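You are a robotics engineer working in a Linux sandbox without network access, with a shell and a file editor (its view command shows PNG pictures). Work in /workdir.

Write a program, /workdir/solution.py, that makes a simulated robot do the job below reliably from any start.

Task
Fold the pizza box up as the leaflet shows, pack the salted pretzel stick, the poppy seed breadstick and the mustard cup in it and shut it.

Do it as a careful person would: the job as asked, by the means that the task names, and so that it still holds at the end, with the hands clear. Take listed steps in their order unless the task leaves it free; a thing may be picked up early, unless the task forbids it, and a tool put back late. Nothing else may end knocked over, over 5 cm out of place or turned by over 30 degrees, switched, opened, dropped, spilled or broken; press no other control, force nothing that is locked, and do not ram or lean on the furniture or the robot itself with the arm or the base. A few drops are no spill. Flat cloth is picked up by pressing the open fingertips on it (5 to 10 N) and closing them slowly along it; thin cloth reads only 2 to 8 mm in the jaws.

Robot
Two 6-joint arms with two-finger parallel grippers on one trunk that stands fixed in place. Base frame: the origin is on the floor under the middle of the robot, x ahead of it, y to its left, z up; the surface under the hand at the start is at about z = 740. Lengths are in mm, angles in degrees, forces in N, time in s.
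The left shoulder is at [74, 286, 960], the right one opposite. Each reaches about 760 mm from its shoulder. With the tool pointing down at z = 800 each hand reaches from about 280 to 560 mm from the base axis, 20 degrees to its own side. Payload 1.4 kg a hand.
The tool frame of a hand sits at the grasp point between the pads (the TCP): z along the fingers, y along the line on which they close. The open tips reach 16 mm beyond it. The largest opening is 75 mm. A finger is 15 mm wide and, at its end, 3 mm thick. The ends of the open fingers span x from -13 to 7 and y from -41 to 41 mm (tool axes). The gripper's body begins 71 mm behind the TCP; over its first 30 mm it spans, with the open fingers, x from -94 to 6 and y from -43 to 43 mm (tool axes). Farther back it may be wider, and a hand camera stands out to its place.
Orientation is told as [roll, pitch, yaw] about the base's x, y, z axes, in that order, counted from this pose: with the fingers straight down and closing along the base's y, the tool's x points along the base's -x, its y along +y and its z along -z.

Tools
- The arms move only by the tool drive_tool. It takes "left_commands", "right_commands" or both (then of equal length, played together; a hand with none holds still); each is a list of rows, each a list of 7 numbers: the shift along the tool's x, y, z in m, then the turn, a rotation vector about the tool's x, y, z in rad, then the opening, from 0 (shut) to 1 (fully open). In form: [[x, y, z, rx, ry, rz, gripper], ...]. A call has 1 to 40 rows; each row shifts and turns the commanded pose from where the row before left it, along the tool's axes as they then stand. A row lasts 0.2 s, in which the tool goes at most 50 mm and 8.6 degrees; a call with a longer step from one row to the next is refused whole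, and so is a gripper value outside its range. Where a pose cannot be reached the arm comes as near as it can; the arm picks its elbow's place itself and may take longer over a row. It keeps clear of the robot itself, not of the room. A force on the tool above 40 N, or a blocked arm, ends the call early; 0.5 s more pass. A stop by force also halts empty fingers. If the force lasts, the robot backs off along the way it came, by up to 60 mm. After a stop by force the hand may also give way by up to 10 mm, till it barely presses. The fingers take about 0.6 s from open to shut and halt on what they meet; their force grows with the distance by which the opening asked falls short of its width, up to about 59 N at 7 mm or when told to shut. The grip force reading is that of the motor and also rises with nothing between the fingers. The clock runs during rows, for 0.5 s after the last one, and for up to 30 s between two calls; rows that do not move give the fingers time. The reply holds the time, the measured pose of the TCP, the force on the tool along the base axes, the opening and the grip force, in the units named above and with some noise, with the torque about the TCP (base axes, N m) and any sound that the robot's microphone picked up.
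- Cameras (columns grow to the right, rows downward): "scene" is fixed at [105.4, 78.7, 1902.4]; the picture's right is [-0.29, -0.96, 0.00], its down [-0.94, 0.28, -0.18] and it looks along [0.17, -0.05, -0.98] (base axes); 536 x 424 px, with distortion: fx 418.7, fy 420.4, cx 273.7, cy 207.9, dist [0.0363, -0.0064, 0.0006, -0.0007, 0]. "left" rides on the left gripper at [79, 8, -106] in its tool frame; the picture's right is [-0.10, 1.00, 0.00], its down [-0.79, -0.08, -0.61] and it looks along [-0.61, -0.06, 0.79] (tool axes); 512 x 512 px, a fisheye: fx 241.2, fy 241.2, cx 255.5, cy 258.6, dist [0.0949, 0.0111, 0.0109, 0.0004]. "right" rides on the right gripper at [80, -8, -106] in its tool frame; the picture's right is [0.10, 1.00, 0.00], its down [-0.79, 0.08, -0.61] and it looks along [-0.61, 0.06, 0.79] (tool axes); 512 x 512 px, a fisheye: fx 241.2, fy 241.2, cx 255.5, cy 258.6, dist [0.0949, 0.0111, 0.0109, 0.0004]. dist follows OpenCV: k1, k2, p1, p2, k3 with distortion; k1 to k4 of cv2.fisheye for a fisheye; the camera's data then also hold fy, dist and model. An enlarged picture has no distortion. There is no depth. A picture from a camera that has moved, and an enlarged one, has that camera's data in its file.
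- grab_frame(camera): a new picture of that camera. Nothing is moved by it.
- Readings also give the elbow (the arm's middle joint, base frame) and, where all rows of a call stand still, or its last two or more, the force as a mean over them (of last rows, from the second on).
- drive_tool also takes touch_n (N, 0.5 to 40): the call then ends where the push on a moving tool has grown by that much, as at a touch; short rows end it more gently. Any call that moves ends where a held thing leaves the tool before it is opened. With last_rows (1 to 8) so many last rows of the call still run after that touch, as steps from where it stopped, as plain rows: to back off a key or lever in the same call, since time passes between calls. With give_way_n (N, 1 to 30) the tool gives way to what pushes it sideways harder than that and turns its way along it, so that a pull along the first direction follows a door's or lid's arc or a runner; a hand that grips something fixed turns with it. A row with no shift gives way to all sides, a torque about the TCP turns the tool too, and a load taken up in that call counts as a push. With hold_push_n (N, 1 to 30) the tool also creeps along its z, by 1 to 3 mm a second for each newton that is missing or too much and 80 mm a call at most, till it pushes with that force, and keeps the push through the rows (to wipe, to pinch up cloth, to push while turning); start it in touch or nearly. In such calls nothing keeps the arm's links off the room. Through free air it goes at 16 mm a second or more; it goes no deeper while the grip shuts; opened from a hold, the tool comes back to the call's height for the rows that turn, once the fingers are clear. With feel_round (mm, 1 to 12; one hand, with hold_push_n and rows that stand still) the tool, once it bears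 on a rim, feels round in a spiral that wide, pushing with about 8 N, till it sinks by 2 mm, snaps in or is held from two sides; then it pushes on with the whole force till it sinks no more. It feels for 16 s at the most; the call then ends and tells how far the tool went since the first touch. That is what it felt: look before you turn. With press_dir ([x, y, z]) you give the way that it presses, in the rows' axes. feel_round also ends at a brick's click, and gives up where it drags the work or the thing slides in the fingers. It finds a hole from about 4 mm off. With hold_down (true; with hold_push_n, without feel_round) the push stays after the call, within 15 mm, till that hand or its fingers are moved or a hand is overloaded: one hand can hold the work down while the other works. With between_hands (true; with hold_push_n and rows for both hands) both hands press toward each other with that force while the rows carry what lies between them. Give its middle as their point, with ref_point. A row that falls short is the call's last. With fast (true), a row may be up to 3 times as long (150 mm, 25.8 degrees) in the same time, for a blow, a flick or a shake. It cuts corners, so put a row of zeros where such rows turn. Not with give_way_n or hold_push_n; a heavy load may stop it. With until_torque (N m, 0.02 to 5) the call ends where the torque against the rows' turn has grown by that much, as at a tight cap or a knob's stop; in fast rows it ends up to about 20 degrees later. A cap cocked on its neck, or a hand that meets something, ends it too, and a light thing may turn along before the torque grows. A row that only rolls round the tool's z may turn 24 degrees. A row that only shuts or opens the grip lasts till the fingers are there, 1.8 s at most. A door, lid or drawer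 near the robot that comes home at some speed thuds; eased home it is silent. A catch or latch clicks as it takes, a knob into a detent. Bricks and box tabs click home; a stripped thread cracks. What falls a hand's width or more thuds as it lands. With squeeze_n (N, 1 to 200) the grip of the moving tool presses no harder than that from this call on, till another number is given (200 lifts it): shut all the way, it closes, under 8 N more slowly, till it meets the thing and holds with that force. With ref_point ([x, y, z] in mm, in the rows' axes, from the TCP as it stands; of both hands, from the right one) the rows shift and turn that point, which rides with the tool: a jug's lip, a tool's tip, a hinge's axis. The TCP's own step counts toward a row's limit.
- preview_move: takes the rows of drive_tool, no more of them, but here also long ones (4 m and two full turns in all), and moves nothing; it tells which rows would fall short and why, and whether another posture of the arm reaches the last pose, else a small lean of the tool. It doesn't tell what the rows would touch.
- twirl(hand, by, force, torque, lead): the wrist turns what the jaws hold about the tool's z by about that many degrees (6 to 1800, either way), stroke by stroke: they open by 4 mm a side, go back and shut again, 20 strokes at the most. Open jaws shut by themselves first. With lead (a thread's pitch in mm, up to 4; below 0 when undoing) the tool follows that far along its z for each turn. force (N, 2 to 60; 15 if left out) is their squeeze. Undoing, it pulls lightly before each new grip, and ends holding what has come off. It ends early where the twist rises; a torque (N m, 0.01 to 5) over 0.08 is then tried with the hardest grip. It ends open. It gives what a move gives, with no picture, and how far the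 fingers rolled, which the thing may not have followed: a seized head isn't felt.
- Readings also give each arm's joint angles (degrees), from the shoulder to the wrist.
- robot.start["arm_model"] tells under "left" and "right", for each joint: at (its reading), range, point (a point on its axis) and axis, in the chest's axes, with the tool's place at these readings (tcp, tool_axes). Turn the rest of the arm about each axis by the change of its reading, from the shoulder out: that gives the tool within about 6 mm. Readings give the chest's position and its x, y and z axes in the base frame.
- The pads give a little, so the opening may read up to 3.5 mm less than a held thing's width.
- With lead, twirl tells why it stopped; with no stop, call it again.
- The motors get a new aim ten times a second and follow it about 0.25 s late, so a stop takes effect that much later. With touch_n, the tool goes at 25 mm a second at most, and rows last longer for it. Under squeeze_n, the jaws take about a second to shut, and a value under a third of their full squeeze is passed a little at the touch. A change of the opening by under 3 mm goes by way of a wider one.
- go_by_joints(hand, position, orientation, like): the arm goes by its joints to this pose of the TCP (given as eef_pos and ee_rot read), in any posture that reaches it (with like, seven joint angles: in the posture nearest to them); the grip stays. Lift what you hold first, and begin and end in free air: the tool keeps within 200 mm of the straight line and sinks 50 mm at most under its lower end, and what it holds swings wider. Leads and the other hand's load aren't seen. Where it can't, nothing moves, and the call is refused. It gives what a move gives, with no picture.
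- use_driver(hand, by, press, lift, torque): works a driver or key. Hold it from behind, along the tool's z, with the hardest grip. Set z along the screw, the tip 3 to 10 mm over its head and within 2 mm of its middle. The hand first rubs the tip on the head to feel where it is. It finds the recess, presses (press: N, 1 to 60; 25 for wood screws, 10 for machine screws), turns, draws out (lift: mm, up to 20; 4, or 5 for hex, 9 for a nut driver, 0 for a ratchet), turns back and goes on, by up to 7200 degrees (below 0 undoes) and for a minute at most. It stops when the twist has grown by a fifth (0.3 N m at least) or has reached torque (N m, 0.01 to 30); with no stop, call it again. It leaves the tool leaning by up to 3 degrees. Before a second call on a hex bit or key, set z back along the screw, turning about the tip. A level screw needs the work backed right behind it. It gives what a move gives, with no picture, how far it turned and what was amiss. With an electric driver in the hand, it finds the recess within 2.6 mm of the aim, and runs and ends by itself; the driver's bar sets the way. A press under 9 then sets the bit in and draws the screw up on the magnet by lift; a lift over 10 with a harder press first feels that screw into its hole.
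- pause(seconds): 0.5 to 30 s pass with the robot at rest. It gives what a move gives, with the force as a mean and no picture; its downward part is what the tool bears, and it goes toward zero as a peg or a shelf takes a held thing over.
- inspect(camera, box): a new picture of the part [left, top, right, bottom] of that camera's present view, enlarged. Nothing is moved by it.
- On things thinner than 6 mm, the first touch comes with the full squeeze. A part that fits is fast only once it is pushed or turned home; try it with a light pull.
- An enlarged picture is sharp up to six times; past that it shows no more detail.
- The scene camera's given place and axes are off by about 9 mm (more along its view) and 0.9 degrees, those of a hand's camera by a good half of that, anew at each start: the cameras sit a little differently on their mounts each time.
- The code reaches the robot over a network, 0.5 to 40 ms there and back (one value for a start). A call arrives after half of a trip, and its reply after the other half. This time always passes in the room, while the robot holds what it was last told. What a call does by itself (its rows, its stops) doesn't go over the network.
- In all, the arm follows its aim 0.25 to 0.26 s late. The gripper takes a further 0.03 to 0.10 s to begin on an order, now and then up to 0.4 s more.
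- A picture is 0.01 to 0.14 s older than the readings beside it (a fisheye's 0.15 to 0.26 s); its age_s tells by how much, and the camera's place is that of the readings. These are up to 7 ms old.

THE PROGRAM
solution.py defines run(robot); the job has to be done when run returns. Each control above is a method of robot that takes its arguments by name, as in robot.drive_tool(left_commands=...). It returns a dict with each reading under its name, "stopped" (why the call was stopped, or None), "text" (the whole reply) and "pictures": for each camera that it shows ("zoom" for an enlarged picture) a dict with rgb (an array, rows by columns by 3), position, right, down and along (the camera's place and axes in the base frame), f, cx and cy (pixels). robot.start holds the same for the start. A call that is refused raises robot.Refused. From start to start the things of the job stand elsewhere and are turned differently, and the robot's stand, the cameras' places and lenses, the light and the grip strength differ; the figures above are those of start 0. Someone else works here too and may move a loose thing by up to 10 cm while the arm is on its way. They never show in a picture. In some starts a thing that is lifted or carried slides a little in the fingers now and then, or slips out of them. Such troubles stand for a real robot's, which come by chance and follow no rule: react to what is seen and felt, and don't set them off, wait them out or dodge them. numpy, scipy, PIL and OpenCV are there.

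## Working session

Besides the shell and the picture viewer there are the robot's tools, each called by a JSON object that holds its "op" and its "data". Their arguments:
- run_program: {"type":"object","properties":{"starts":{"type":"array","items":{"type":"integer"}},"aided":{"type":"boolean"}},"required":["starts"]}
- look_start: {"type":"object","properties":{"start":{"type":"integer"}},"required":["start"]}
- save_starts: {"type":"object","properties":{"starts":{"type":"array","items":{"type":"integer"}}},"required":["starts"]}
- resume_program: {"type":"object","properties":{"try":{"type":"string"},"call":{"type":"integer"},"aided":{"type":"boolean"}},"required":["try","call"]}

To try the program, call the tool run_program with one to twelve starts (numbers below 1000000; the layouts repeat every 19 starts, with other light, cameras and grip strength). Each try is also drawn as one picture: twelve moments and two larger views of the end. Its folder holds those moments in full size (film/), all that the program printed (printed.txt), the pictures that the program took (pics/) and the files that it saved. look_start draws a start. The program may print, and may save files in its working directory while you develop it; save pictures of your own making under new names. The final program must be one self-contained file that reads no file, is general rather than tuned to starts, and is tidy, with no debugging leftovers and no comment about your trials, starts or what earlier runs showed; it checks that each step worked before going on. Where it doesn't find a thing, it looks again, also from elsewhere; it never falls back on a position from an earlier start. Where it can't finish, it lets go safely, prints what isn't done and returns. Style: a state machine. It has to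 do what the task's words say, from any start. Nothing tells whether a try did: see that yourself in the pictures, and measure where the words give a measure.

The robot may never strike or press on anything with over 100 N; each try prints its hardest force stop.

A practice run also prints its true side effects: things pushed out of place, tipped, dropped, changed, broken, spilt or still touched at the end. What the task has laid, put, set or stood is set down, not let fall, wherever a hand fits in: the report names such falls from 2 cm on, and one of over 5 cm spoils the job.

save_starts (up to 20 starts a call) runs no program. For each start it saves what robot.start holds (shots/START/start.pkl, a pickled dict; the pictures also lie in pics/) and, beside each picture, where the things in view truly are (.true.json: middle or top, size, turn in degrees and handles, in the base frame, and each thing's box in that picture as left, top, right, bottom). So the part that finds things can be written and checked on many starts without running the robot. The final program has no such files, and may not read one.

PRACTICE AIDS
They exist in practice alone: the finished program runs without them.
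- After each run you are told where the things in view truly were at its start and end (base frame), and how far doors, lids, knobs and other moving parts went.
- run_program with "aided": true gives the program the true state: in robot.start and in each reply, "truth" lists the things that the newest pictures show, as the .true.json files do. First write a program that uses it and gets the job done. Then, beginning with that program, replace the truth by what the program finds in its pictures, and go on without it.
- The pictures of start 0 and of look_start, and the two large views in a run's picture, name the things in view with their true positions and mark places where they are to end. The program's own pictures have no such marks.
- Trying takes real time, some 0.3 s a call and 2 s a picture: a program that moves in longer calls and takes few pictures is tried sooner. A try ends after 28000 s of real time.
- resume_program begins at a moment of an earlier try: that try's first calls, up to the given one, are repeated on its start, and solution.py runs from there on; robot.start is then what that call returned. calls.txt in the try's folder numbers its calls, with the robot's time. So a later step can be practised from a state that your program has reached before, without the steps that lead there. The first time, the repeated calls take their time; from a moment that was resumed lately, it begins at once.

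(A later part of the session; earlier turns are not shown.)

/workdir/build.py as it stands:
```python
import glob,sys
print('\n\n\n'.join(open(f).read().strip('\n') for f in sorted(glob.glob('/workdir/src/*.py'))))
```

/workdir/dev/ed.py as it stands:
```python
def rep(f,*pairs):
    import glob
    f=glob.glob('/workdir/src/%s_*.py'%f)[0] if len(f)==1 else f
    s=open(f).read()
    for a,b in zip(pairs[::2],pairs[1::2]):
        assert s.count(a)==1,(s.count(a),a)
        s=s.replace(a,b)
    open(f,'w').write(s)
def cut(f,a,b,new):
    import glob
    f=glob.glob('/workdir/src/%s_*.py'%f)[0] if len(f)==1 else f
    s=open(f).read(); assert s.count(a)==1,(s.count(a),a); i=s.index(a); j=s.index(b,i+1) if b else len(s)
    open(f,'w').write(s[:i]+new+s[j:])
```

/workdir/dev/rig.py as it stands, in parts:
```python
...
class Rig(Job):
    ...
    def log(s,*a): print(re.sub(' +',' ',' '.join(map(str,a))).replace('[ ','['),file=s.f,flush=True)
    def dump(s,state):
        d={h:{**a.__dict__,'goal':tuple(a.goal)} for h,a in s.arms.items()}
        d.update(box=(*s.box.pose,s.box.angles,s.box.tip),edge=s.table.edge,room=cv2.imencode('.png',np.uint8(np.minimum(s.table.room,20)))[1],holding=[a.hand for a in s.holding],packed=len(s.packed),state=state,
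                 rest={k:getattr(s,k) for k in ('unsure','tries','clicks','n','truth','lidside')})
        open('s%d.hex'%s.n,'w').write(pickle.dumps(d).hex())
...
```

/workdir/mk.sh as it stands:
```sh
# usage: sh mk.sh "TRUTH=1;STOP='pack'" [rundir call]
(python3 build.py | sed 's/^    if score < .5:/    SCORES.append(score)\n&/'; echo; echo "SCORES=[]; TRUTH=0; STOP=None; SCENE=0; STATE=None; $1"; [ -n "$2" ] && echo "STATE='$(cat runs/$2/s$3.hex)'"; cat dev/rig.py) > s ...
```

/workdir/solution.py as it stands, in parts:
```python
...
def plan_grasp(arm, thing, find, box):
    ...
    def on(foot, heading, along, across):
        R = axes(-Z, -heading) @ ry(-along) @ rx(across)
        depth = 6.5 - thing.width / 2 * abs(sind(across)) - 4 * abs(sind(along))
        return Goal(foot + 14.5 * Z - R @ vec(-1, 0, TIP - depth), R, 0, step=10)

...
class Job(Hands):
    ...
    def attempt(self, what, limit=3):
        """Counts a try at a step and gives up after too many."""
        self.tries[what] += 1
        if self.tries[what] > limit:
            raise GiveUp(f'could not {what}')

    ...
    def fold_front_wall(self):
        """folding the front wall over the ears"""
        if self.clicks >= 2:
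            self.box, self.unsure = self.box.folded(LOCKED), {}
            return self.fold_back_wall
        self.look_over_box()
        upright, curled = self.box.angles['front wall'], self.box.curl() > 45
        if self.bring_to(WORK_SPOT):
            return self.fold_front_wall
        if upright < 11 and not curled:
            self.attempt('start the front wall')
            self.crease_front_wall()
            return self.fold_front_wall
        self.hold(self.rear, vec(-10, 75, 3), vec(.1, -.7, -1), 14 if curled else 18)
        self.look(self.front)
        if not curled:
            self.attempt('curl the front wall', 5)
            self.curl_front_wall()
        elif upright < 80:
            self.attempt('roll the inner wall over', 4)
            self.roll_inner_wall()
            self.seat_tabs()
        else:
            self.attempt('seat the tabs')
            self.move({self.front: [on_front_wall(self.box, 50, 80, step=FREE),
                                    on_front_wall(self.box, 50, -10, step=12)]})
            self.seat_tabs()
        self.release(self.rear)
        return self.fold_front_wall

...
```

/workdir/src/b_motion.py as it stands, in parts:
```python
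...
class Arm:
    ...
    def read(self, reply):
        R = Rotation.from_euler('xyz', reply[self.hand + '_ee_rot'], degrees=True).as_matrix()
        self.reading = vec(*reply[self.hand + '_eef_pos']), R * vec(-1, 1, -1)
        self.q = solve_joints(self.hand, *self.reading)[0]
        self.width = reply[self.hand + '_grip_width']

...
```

```bash
cd /workdir && grep -l "== shut" runs/*/log.txt | xargs grep -l "pick_up" | wc -l; grep "^UPSET.*Slip" runs/*/log.txt | grep "pick_up\|put_down" | cut -c6-75; sed -n '/look 349/,/^UPSET/p' runs/129_start138/log.txt | cut -c1-120 | head -40;  grep -B12 "look 349" runs/129_start138/log.txt | cut -c1-120
```

```text
65
087_start43/log.txt:UPSET 702 Slip('stopped in row 6 (right hand): the
129_start130/log.txt:UPSET 510 Slip('stopped in row 12 (right hand): t
129_start144/log.txt:UPSET 540 Slip('stopped in row 6 (right hand): th
 look 349 [386.8 -55.6 -0. ] fw=21 top=63 ERR [13.8 7.4 1.1] fw-12 fbe+6 | 
 351 hold l(-10 77 6) L(0 -2 -3) F(0 -2 -17)16 w0.0 
 look 352 [386.4 -54.4 -0.1] ERR [13.6 8.6 1. ] fw-12 fbe+6 | 
 354 roll_inn r(-2 -112 38) L(2 2 3) F(0 4 0)7 w74.9 H17 nfe=95 top=57 fw=84 ffe=95
 356 roll_inn r(-2 -108 38) L(2 4 4) F(0 5 0)8 w74.9 H16 nfe=103 top=54 fw=90 ffe=102
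 358 roll_inn r(-2 -108 39) L(2 3 4) F(0 5 0)9 w74.9 H16 ffe=104
 360 roll_inn r(-2 -107 38) L(2 3 4) F(0 5 0)4 w74.9 H17 nfe=106 fw=92 ffe=106
 362 roll_inn r(-1 -73 87) L(1 2 2) F(0 6 0)6 w58.3 H15 nfe=108 top=52 fw=94 ffe=108
 364 roll_inn r(-1 -66 75) L(1 1 4) F(0 5 0)4 w53.6 H16 nfe=110 top=56 ffe=110
 366 roll_inn r(0 -62 70) L(0 1 -1) F(0 5 -3)6 w50.8 H16 ns=79 nfe=113 in=4 top=63 ffe=113 fs=79
 368 roll_inn r(-1 -58 65) L(1 0 -7) F(0 5 -9)10 w49.0 H16 ns=82 nfe=115 in=10 top=66 ffe=115 fs=82
 370 roll_inn r(0 -58 63) L(0 0 -13) F(0 4 -15)18 w48.6 H15 in=15
 372 roll_inn r(0 -57 61) L(0 -3 -19) F(0 1 -19)20 w46.8 H16 ns=84 in=19 fw=92 ffe=117 fs=84
 374 roll_inn r(0 -57 60) L(0 -3 -18) F(0 1 -18)18 w46.8 H16 
 376 roll_inn r(0 -59 57) L(0 -2 -15) F(0 0 -17)17 w46.8 H16 ns=87 top=72 fs=87
 378 roll_inn r(1 -63 55) L(-1 -2 -22) F(-1 -1 -20)19 w41.4 H16 ns=89 top=76 fs=89
 380 roll_inn r(1 -63 54) L(-1 -2 -21) F(-1 -1 -19)19 w41.4 H17 nfe=117
 382 roll_inn r(0 -68 54) L(0 -3 -29) F(-1 0 -20)21 w36.0 H16 in=24 top=74
 384 roll_inn r(0 -69 54) L(0 -3 -29) F(-1 0 -20)20 w35.6 H17 ns=91 fs=91
 386 roll_inn r(0 -69 53) L(0 -2 -28) F(-1 -1 -19)20 w35.3 H15 in=22 top=76
 388 roll_inn r(0 -75 54) L(0 -3 -34) F(-1 0 -20)23 w29.5 H16 in=26
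 390 roll_inn r(0 -75 54) L(0 -3 -35) F(-1 0 -21)21 w29.5 H15 
 392 roll_inn r(0 -75 54) L(0 -2 -35) F(-1 -1 -20)22 w29.2 H16 
 394 roll_inn r(0 -75 54) L(0 -2 -42) F(-1 1 -23)25 w29.2 H16 
 396 roll_inn r(0 -75 54) L(0 -2 -42) F(-1 0 -23)24 w29.2 H16 nfe=115
 398 roll_inn r(0 -75 54) L(0 -2 -42) F(-1 0 -23)25 w29.2 H16 ffe=115
 400 roll_inn r(0 -76 54) L(0 -2 -47) F(-1 0 -25)28 w28.8 H15 
 402 seat_tab r(0 -104 52) L(0 -6 -42) F(-1 0 -19)19 w24.5 H16 in=28 top=74
 405 seat_tab r(1 -98 58) L(-1 0 -47) F(-1 1 -21)21 w0.0 H16 nfe=106 in=9 top=87 ffe=108
 407 seat_tab r(1 -105 57) L(-1 7 -46) F(-2 -4 -26)28 w0.0 H15 nfe=94 top=96 fw=85 ffe=98
 409 seat_tab r(1 -99 56) L(-1 6 -47) F(-1 -3 -26)27 w30.2 H17 nfe=89 in=21 top=88 fw=78 ffe=90
 411 seat_tab r(-1 -96 79) L(1 -2 1) F(0 0 1)2 w74.9 H16 ns=80 nfe=80 in=14 top=63 fw=53 ffe=83 fs=81
 413 hold r(-2 -103 14) L(2 5 41) F(1 0 -1)5 w0.0 H16 nfe=84 in=23 top=106 fw=13
UPSET 413 Upset('the right hand did not land where it should') seat_tabs
 324 hold l(-12 77 6) L(2 -2 -3) F(0 -2 -21)21 w0.0 
 look 325 [386.8 -57.7 -0.1] ERR [14. 5.3 1. ] fbe+6 | 
 327 curl_fro r(-2 -155 66) L(4 -1 3) F(0 1 2)5 w36.0 H21 in=4 top=5 fw=48
 329 curl_fro r(-3 -133 39) L(3 0 3) F(0 2 2)3 w2.5 H21 ns=78 in=1 fw=51
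 331 curl_fro r(-2 -101 50) L(2 -3 3) F(0 2 1)8 w2.5 H21 ns=76 nfe=99 top=7 fw=92 ffe=98
 334 curl_fro r(-2 -115 50) L(2 -12 -4) F(1 -6 -4)8 w2.9 H22 nfe=86 top=31 fw=76 ffe=85
 336 curl_fro r(-2 -145 31) L(2 1 0) F(0 -2 -2)5 w2.9 H21 nfe=78 in=-3 top=89 fw=34 ffe=83
 338 curl_fro r(-2 -148 22) L(2 -1 -1) F(1 -1 -4)7 w2.5 H21 in=0 top=106 fw=22
 340 curl_fro r(-2 -149 21) L(2 -1 0) F(1 -1 -4)6 w2.2 H21 fw=20
 343 curl_fro r(0 -118 104) L(0 0 2) F(0 0 1)3 w40.3 H21 top=62 fw=33
 345 release l(-11 77 85) L(-1 -1 -3) F(0 -1 -2)3 w0.0 
== fold_front_wall 345 t=451
 look 349 [386.8 -55.6 -0. ] fw=21 top=63 ERR [13.8 7.4 1.1] fw-12 fbe+6 | 
```

```bash
cd /workdir && cat > dev/rollstat.py <<'EOF'
import glob,re,sys
for pre in sys.argv[1:]:
  o=[]
  for f in sorted(glob.glob(f'/workdir/runs/{pre}*/log.txt')):
    t=open(f).read(); parts=[p for p in t.split('== ') if p.startswith('fold_front')]
    k=''.join('R' if ' roll_inn ' in p else 'S' if ' seat_tab ' in p else '' for p in parts)
    if k: o.append(f.split('start')[1][:-8]+':'+k)
  if o: print(pre,*o)
EOF
python3 dev/rollstat.py 086 087 088 089 090 091 092 094 096 097 098 099 100 101 102 103 104 105 114 129; for s in 133 137; do grep "roll_inn\|seat_tab\|hold r(-\?[0-9] -9\|look.*in=\|!!" runs/129_start$s/log.txt | sed '/look/q' | tail -17 | cut -c1-130; echo; done
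```

```text
086 22:R 29:R 32:R 35:RRRR 36:R
087 38:R 39:R 40:RR 41:R 42:R 43:R 44:RS 45:R
092 46:R 47:R 48:R 49:R 50:R 51:R 52:RS 53:R 54:R 55:R
094 64:R
096 69:R
100 69:R
104 69:R
105 75:R 76:R 77:R 78:R 79:R 80:R 81:R 82:R 84:R 88:R
114 100:R 102:R 96:R
129 130:R 131:R 132:R 133:RS 134:R 135:R 136:R 137:RS 138:RR 143:R 144:R 147:R
 333 roll_inn r(1 -56 61) L(-1 -2 -3) F(0 0 -6)5 w48.7 H17 
 335 roll_inn r(1 -61 46) L(-1 4 4) F(0 -1 -7)6 w48.8 H17 in=13 top=94 ns=92 fw=86 ffe=96 nfe=98 fs=91
 337 roll_inn r(1 -61 46) L(-1 3 4) F(0 -1 -7)6 w48.7 H17 
 339 roll_inn r(1 -61 46) L(-1 3 4) F(0 -1 -7)7 w48.7 H17 ffe=89
 341 roll_inn r(1 -62 44) L(-1 1 -2) F(0 -2 -11)10 w45.9 H17 in=17 top=92
 343 roll_inn r(1 -65 41) L(-1 -1 -8) F(0 -3 -13)11 w40.6 H16 in=31 top=87 nfe=95 fs=89
 345 roll_inn r(1 -73 26) L(-1 0 -1) F(0 -2 -7)7 w31.7 H17 in=54 ns=89 fw=88 nfe=89
 347 roll_inn r(1 -80 22) L(-1 0 -3) F(0 -1 -6)6 w24.0 H18 in=58 top=97
 349 roll_inn r(0 -79 19) L(0 -1 -7) F(0 0 -7)7 w24.0 H17 in=60
 351 roll_inn r(1 -79 14) L(-1 -1 -7) F(0 -1 -7)8 w24.2 H17 in=63
 353 seat_tab r(1 -102 15) L(-1 0 -4) F(0 0 -2)4 w8.6 H16 in=110 top=71 fw=90
 356 seat_tab r(0 -99 15) L(0 1 -4) F(0 0 -3)1 w8.4 H16 top=69
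 358 seat_tab r(0 -100 15) L(0 2 -4) F(0 -5 -7)9 w8.4 H17 
 360 seat_tab r(-1 -94 5) L(1 2 4) F(0 -6 -2)8 w30.8 H17 box=(381, -58, 1, 0)
 362 seat_tab r(-1 -96 84) L(1 -2 -4) F(0 0 -2)4 w75.0 H17 
 364 hold r(-2 -97 56) L(2 -1 -1) F(0 0 -21)23 w0.0 H16 
 look 373 [385.3 -60.5 0.7] fw=93 top=38 in=136 ERR [4.5 -2.7 -0.4] in+27 top-32 fw+3 ffe-8 nfe-8 | 

 319 roll_inn r(-1 -56 60) L(1 -2 -2) F(0 -1 -5)5 w49.0 H17 
 321 roll_inn r(-1 -59 47) L(1 1 3) F(0 -2 -7)7 w48.6 H15 in=12 top=91 fw=87 nfe=100 ns=91 ffe=104 fs=92
 323 roll_inn r(-1 -59 47) L(1 -1 -5) F(0 -4 -12)12 w46.4 H16 in=14
 325 roll_inn r(-1 -63 45) L(1 -3 -12) F(1 -4 -15)14 w41.9 H16 in=24 top=85 nfe=98 ffe=102
 327 roll_inn r(-1 -63 45) L(1 -2 -12) F(1 -4 -15)14 w41.7 H17 
 329 roll_inn r(-1 -63 45) L(1 -2 -12) F(1 -4 -14)14 w41.5 H16 
 331 roll_inn r(-4 -74 22) L(4 1 3) F(0 -4 -5)6 w31.9 H16 in=50 top=97 nfe=90 ffe=90 fs=90
 333 roll_inn r(-3 -80 18) L(3 0 1) F(0 -3 -4)5 w24.1 H16 in=60 fw=89
 335 roll_inn r(-3 -80 14) L(3 0 -2) F(0 -2 -6)7 w24.3 H15 in=62
 337 roll_inn r(-3 -80 14) L(3 0 -7) F(1 -1 -8)9 w24.4 H17 
 339 seat_tab r(-3 -102 15) L(3 -1 -4) F(1 0 -2)3 w8.5 H16 in=110 top=70 ns=88 fs=88
 342 seat_tab r(1 -97 14) L(-1 -1 -3) F(0 0 -2)2 w8.2 H18 
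 344 seat_tab r(0 -99 14) L(0 1 -3) F(0 -5 -6)8 w8.2 H16 
 346 seat_tab r(-2 -94 4) L(2 1 5) F(0 -6 -1)9 w30.8 H16 
 348 seat_tab r(-1 -96 80) L(1 -2 0) F(0 0 0)3 w75.0 H16 
 350 hold r(-3 -96 56) L(3 -3 -1) F(0 -1 -20)22 w0.0 H16 
 look 359 [386.8 -73.1 0.6] fw=89 top=52 in=107 ERR [-3.8 -5.9 -0.7] top-18 nfe-8 ffe-7 fbe+4 | 
```

```bash
cd /workdir && cat > e.py <<'EOF'
exec(open('dev/ed.py').read())
rep('h', "self.attempt('seat the tabs')", "self.attempt('seat the tabs', 5)")
EOF
python3 e.py; grep "== pack" runs/129_start130/log.txt; n=$(grep "== pack" runs/129_start130/log.txt | head -1 | cut -d' ' -f3); sh mk.sh "STOP='shut'" 129_start130 $n; sed -i 's/depth = 6.5 -/depth = 10 -/' solution.py
```

```text
== pack 485 t=632
== pack 520 t=667
== pack 554 t=706
== pack 588 t=748
== pack 622 t=786
```

{"op": "resume_program", "data": {"try": "129_start130", "call": 485, "aided": true}}

```text
start 130: the program ran to its end; ended at 787 s after 139 calls; force stops 0; side effects: none; picture: runs/130_start130/film.png
truly, at the start (base frame, mm): pizza box middle [516.0, -12.0, 741.0], turned 22.0 degrees; salted pretzel stick middle [536.0, -335.0, 766.0], turned -44.0 degrees; pizza box inside top [515.0, -10.0, 743.0], turned 22.0 degrees; poppy seed breadstick middle [485.0, -383.0, 766.0], turned -49.0 degrees; mustard cup middle [573.0, 496.0, 755.0], turned 165.0 degrees; pizza box left back ear middle [355.0, 60.0, 741.0], turned to 0.0 degrees (shut 90.0, open 0.0); pizza box left lid wing middle [317.0, 181.0, 741.0], turned to 0.0 degrees (shut 90.0, open 0.0); pizza box back wall middle [468.0, 106.0, 741.0], turned to -0.0 degrees (shut 90.0, open 0.0); pizza box left side middle [402.0, -58.0, 741.0], turned to 0.0 degrees (shut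 90.0, open 0.0); pizza box lid middle [423.0, 219.0, 741.0], turned to 0.0 degrees (shut 90.0, open 0.0); pizza box lid flap middle [379.0, 328.0, 741.0], turned to 0.0 degrees (shut 90.0, open 0.0); pizza box right back ear middle [582.0, 151.0, 741.0], turned to 0.0 degrees (shut 90.0, open 0.0); pizza box right lid wing middle [526.0, 264.0, 741.0], turned to 0.0 degrees (shut 90.0, open 0.0); white serving board middle [510.0, -359.0, 746.0], turned -136.0 degrees; pizza box left front ear middle [450.0, -176.0, 741.0], turned to -0.0 degrees (shut 90.0, open 0.0); pizza box right side middle [629.0, 34.0, 741.0], turned to 0.0 degrees (shut 90.0, open 0.0)
truly, at the end (base frame, mm): pizza box middle [373.0, -50.0, 741.0], turned -3.0 degrees; salted pretzel stick middle [422.0, -50.0, 755.0], turned 88.0 degrees; pizza box inside top [373.0, -49.0, 743.0], turned -3.0 degrees; poppy seed breadstick middle [372.0, -49.0, 757.0], turned 87.0 degrees; mustard cup middle [315.0, -42.0, 758.0], turned 144.0 degrees; pizza box left side middle [277.0, -45.0, 767.0], turned to 89.3 degrees (shut 90.0, open 0.0); pizza box left back ear middle [311.0, 50.0, 767.0], turned to 93.9 degrees (shut 90.0, open 0.0); pizza box wall top middle [368.0, -149.0, 793.0], turned to 89.1 degrees (shut 90.0, open 0.0); pizza box inner wall middle [368.0, -145.0, 768.0], turned to 90.1 degrees (shut 90.0, open 0.0); pizza box front wall middle [367.0, -152.0, 767.0], turned to 89.4 degrees (shut 90.0, open 0.0); pizza box back wall middle [381.0, 73.0, 754.0], turned to 29.1 degrees (shut 90.0, open 0.0); pizza box right side middle [470.0, -56.0, 767.0], turned to 89.3 degrees (shut 90.0, open 0.0); pizza box right back ear middle [447.0, 43.0, 767.0], turned to 91.0 degrees (shut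 90.0, open 0.0); pizza box left lid wing middle [294.0, 180.0, 831.0], turned to 89.0 degrees (shut 90.0, open 0.0); pizza box lid middle [387.0, 181.0, 811.0], turned to -1.5 degrees (shut 90.0, open 0.0); pizza box right lid wing middle [479.0, 169.0, 831.0], turned to 88.1 degrees (shut 90.0, open 0.0)
truly, parts that move: pizza box left back ear turns from 90 (shut) to 0 (open) degrees: 0 at the start, -4.5 to 157.9 on the way, 93.9 at the end; pizza box left lid wing turns from 90 (shut) to 0 (open) degrees: 0 at the start, 0 to 150.8 on the way, 89 at the end; pizza box back wall turns from 90 (shut) to 0 (open) degrees: -0 at the start, -3.4 to 35.1 on the way, 29.1 at the end; pizza box left side turns from 90 (shut) to 0 (open) degrees: 0 at the start, 0 to 136.8 on the way, 89.3 at the end; pizza box lid turns from 90 (shut) to 0 (open) degrees: 0 at the start, -1.9 to 12.7 on the way, -1.5 at the end; pizza box lid flap turns from 90 (shut) to 0 (open) degrees: 0 at the start, -18.2 to 120 on the way, 70.2 at the end; pizza box right back ear turns from 90 (shut) to 0 (open) degrees: 0 at the start, -7.5 to 163.6 on the way, 91 at the end; pizza box right lid wing turns from 90 (shut) to 0 (open) degrees: 0 at the start, -0.5 to 149.3 on the way, 88.1 at the end
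UPSET 510 stopped in row 12 (right hand): the held thing left the tool; the commanded pose is now th
dict_values([5]) t 788 cpu 29 clicks 2
```

```bash
cd /workdir && sed -n '/== fold_sides/,/== fold_ears/p' runs/129_start134/log.txt | grep -v "release\|^==\| hold \|sweep_ov" | grep -v "^ look [0-9]* \[[^]]*\] ERR" | cut -c1-125 | head -48
```

```text
 95 pinch_up r(71 -51 2) L(1 -4 1) F(-6 -1 -17)19 w75.0 H16 
 97 pinch_up r(77 -51 1) L(-3 -4 2) F(-6 -1 -16)18 w69.0 H17 
 99 pinch_up r(79 -50 2) L(3 -5 2) F(-3 -1 -17)15 w55.3 H16 fs=6
 102 pinch_up r(75 -53 61) L(2 -2 2) F(0 0 1)6 w74.5 H16 
 look 116 [311.8 -180.8 2.5] fs=6 ERR [-16.5 -2.5 -0.2] | 
 129 pinch_up r(70 -52 3) L(2 -3 0) F(-6 0 -17)18 w75.0 H15 
 131 pinch_up r(78 -53 1) L(-3 -2 2) F(-6 0 -16)18 w67.3 H16 
 133 pinch_up r(85 -52 3) L(-3 -3 1) F(-4 0 -15)14 w56.8 H15 fs=35
 136 pinch_up r(76 -55 62) L(3 0 1) F(0 0 0)9 w74.9 H17 fs=12
 look 151 [310.2 -181.7 1.9] fs=13 ERR [-16.9 -3.3 -0.2] | 
 look 185 [310.4 -182.2 1.8] fs=82 ERR [-16.9 -3.6 -0.2] | 
 191 carry r(100 -43 85) L(-1 -2 0) F(0 0 0)2 w45.0 
 193 grip r(95 -43 24) L(4 -2 2) F(0 -1 1)1 w2.1 fs=84 box=(324, -179, 2, 0)
 195 carry r(96 -46 25) L(3 1 1) F(0 0 0)7 w2.1 box=(399, -58, 0, 0)
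 197 carry r(98 -45 89) L(1 0 -3) F(0 0 -1)2 w45.4 fs=82
 206 pinch_up r(-75 -54 3) L(3 -1 0) F(5 0 -16)21 w74.9 H16 
 208 pinch_up r(-76 -54 3) L(4 -1 0) F(6 0 -17)19 w72.4 H15 
 210 pinch_up r(-79 -55 3) L(-5 -1 3) F(2 0 -16)18 w48.1 H16 ns=8
 213 pinch_up r(-74 -55 64) L(1 0 -1) F(1 0 -1)5 w75.0 H17 
 look 219 [382.3 -61.1 -0.3] ns=8 ERR [-15.8 -3.5 -0.4] | 
 look 237 [392.4 -64.1 6.1] ns=28 ERR [-15.7 -3.2 -0.1] | 
 look 255 [400.1 -67.2 10.9] ns=62 ERR [-15.9 -3.4 -0.4] | 
 look 273 [400.4 -67.8 11.5] ns=81 ERR [-15.8 -3.5 -0.4] | 
 277 carry r(-99 -45 86) L(0 0 -1) F(0 0 -1)2 w45.0 
 279 grip r(-100 -45 23) L(1 0 2) F(0 0 1)2 w2.1 ns=85
 281 carry r(-99 -45 27) L(1 0 -1) F(1 0 -2)5 w2.1 box=(369, -46, -3, 1)
 283 carry r(-99 -44 87) L(1 -1 -2) F(1 0 -2)4 w45.2 ns=82
 look 305 [352.7 -49.8 -2.9] fs=84 ERR [-15.9 -3.4 -0.2] | 
```

```bash
cd /workdir && python3 build.py > solution.py && cp solution.py solution_131.py && rm -rf src_131 && cp -r src src_131 && awk 'length>120' solution.py | wc -l; python3 -m pyflakes solution.py 2>&1 | head
```

```text
0
python3.13: No module named pyflakes
```

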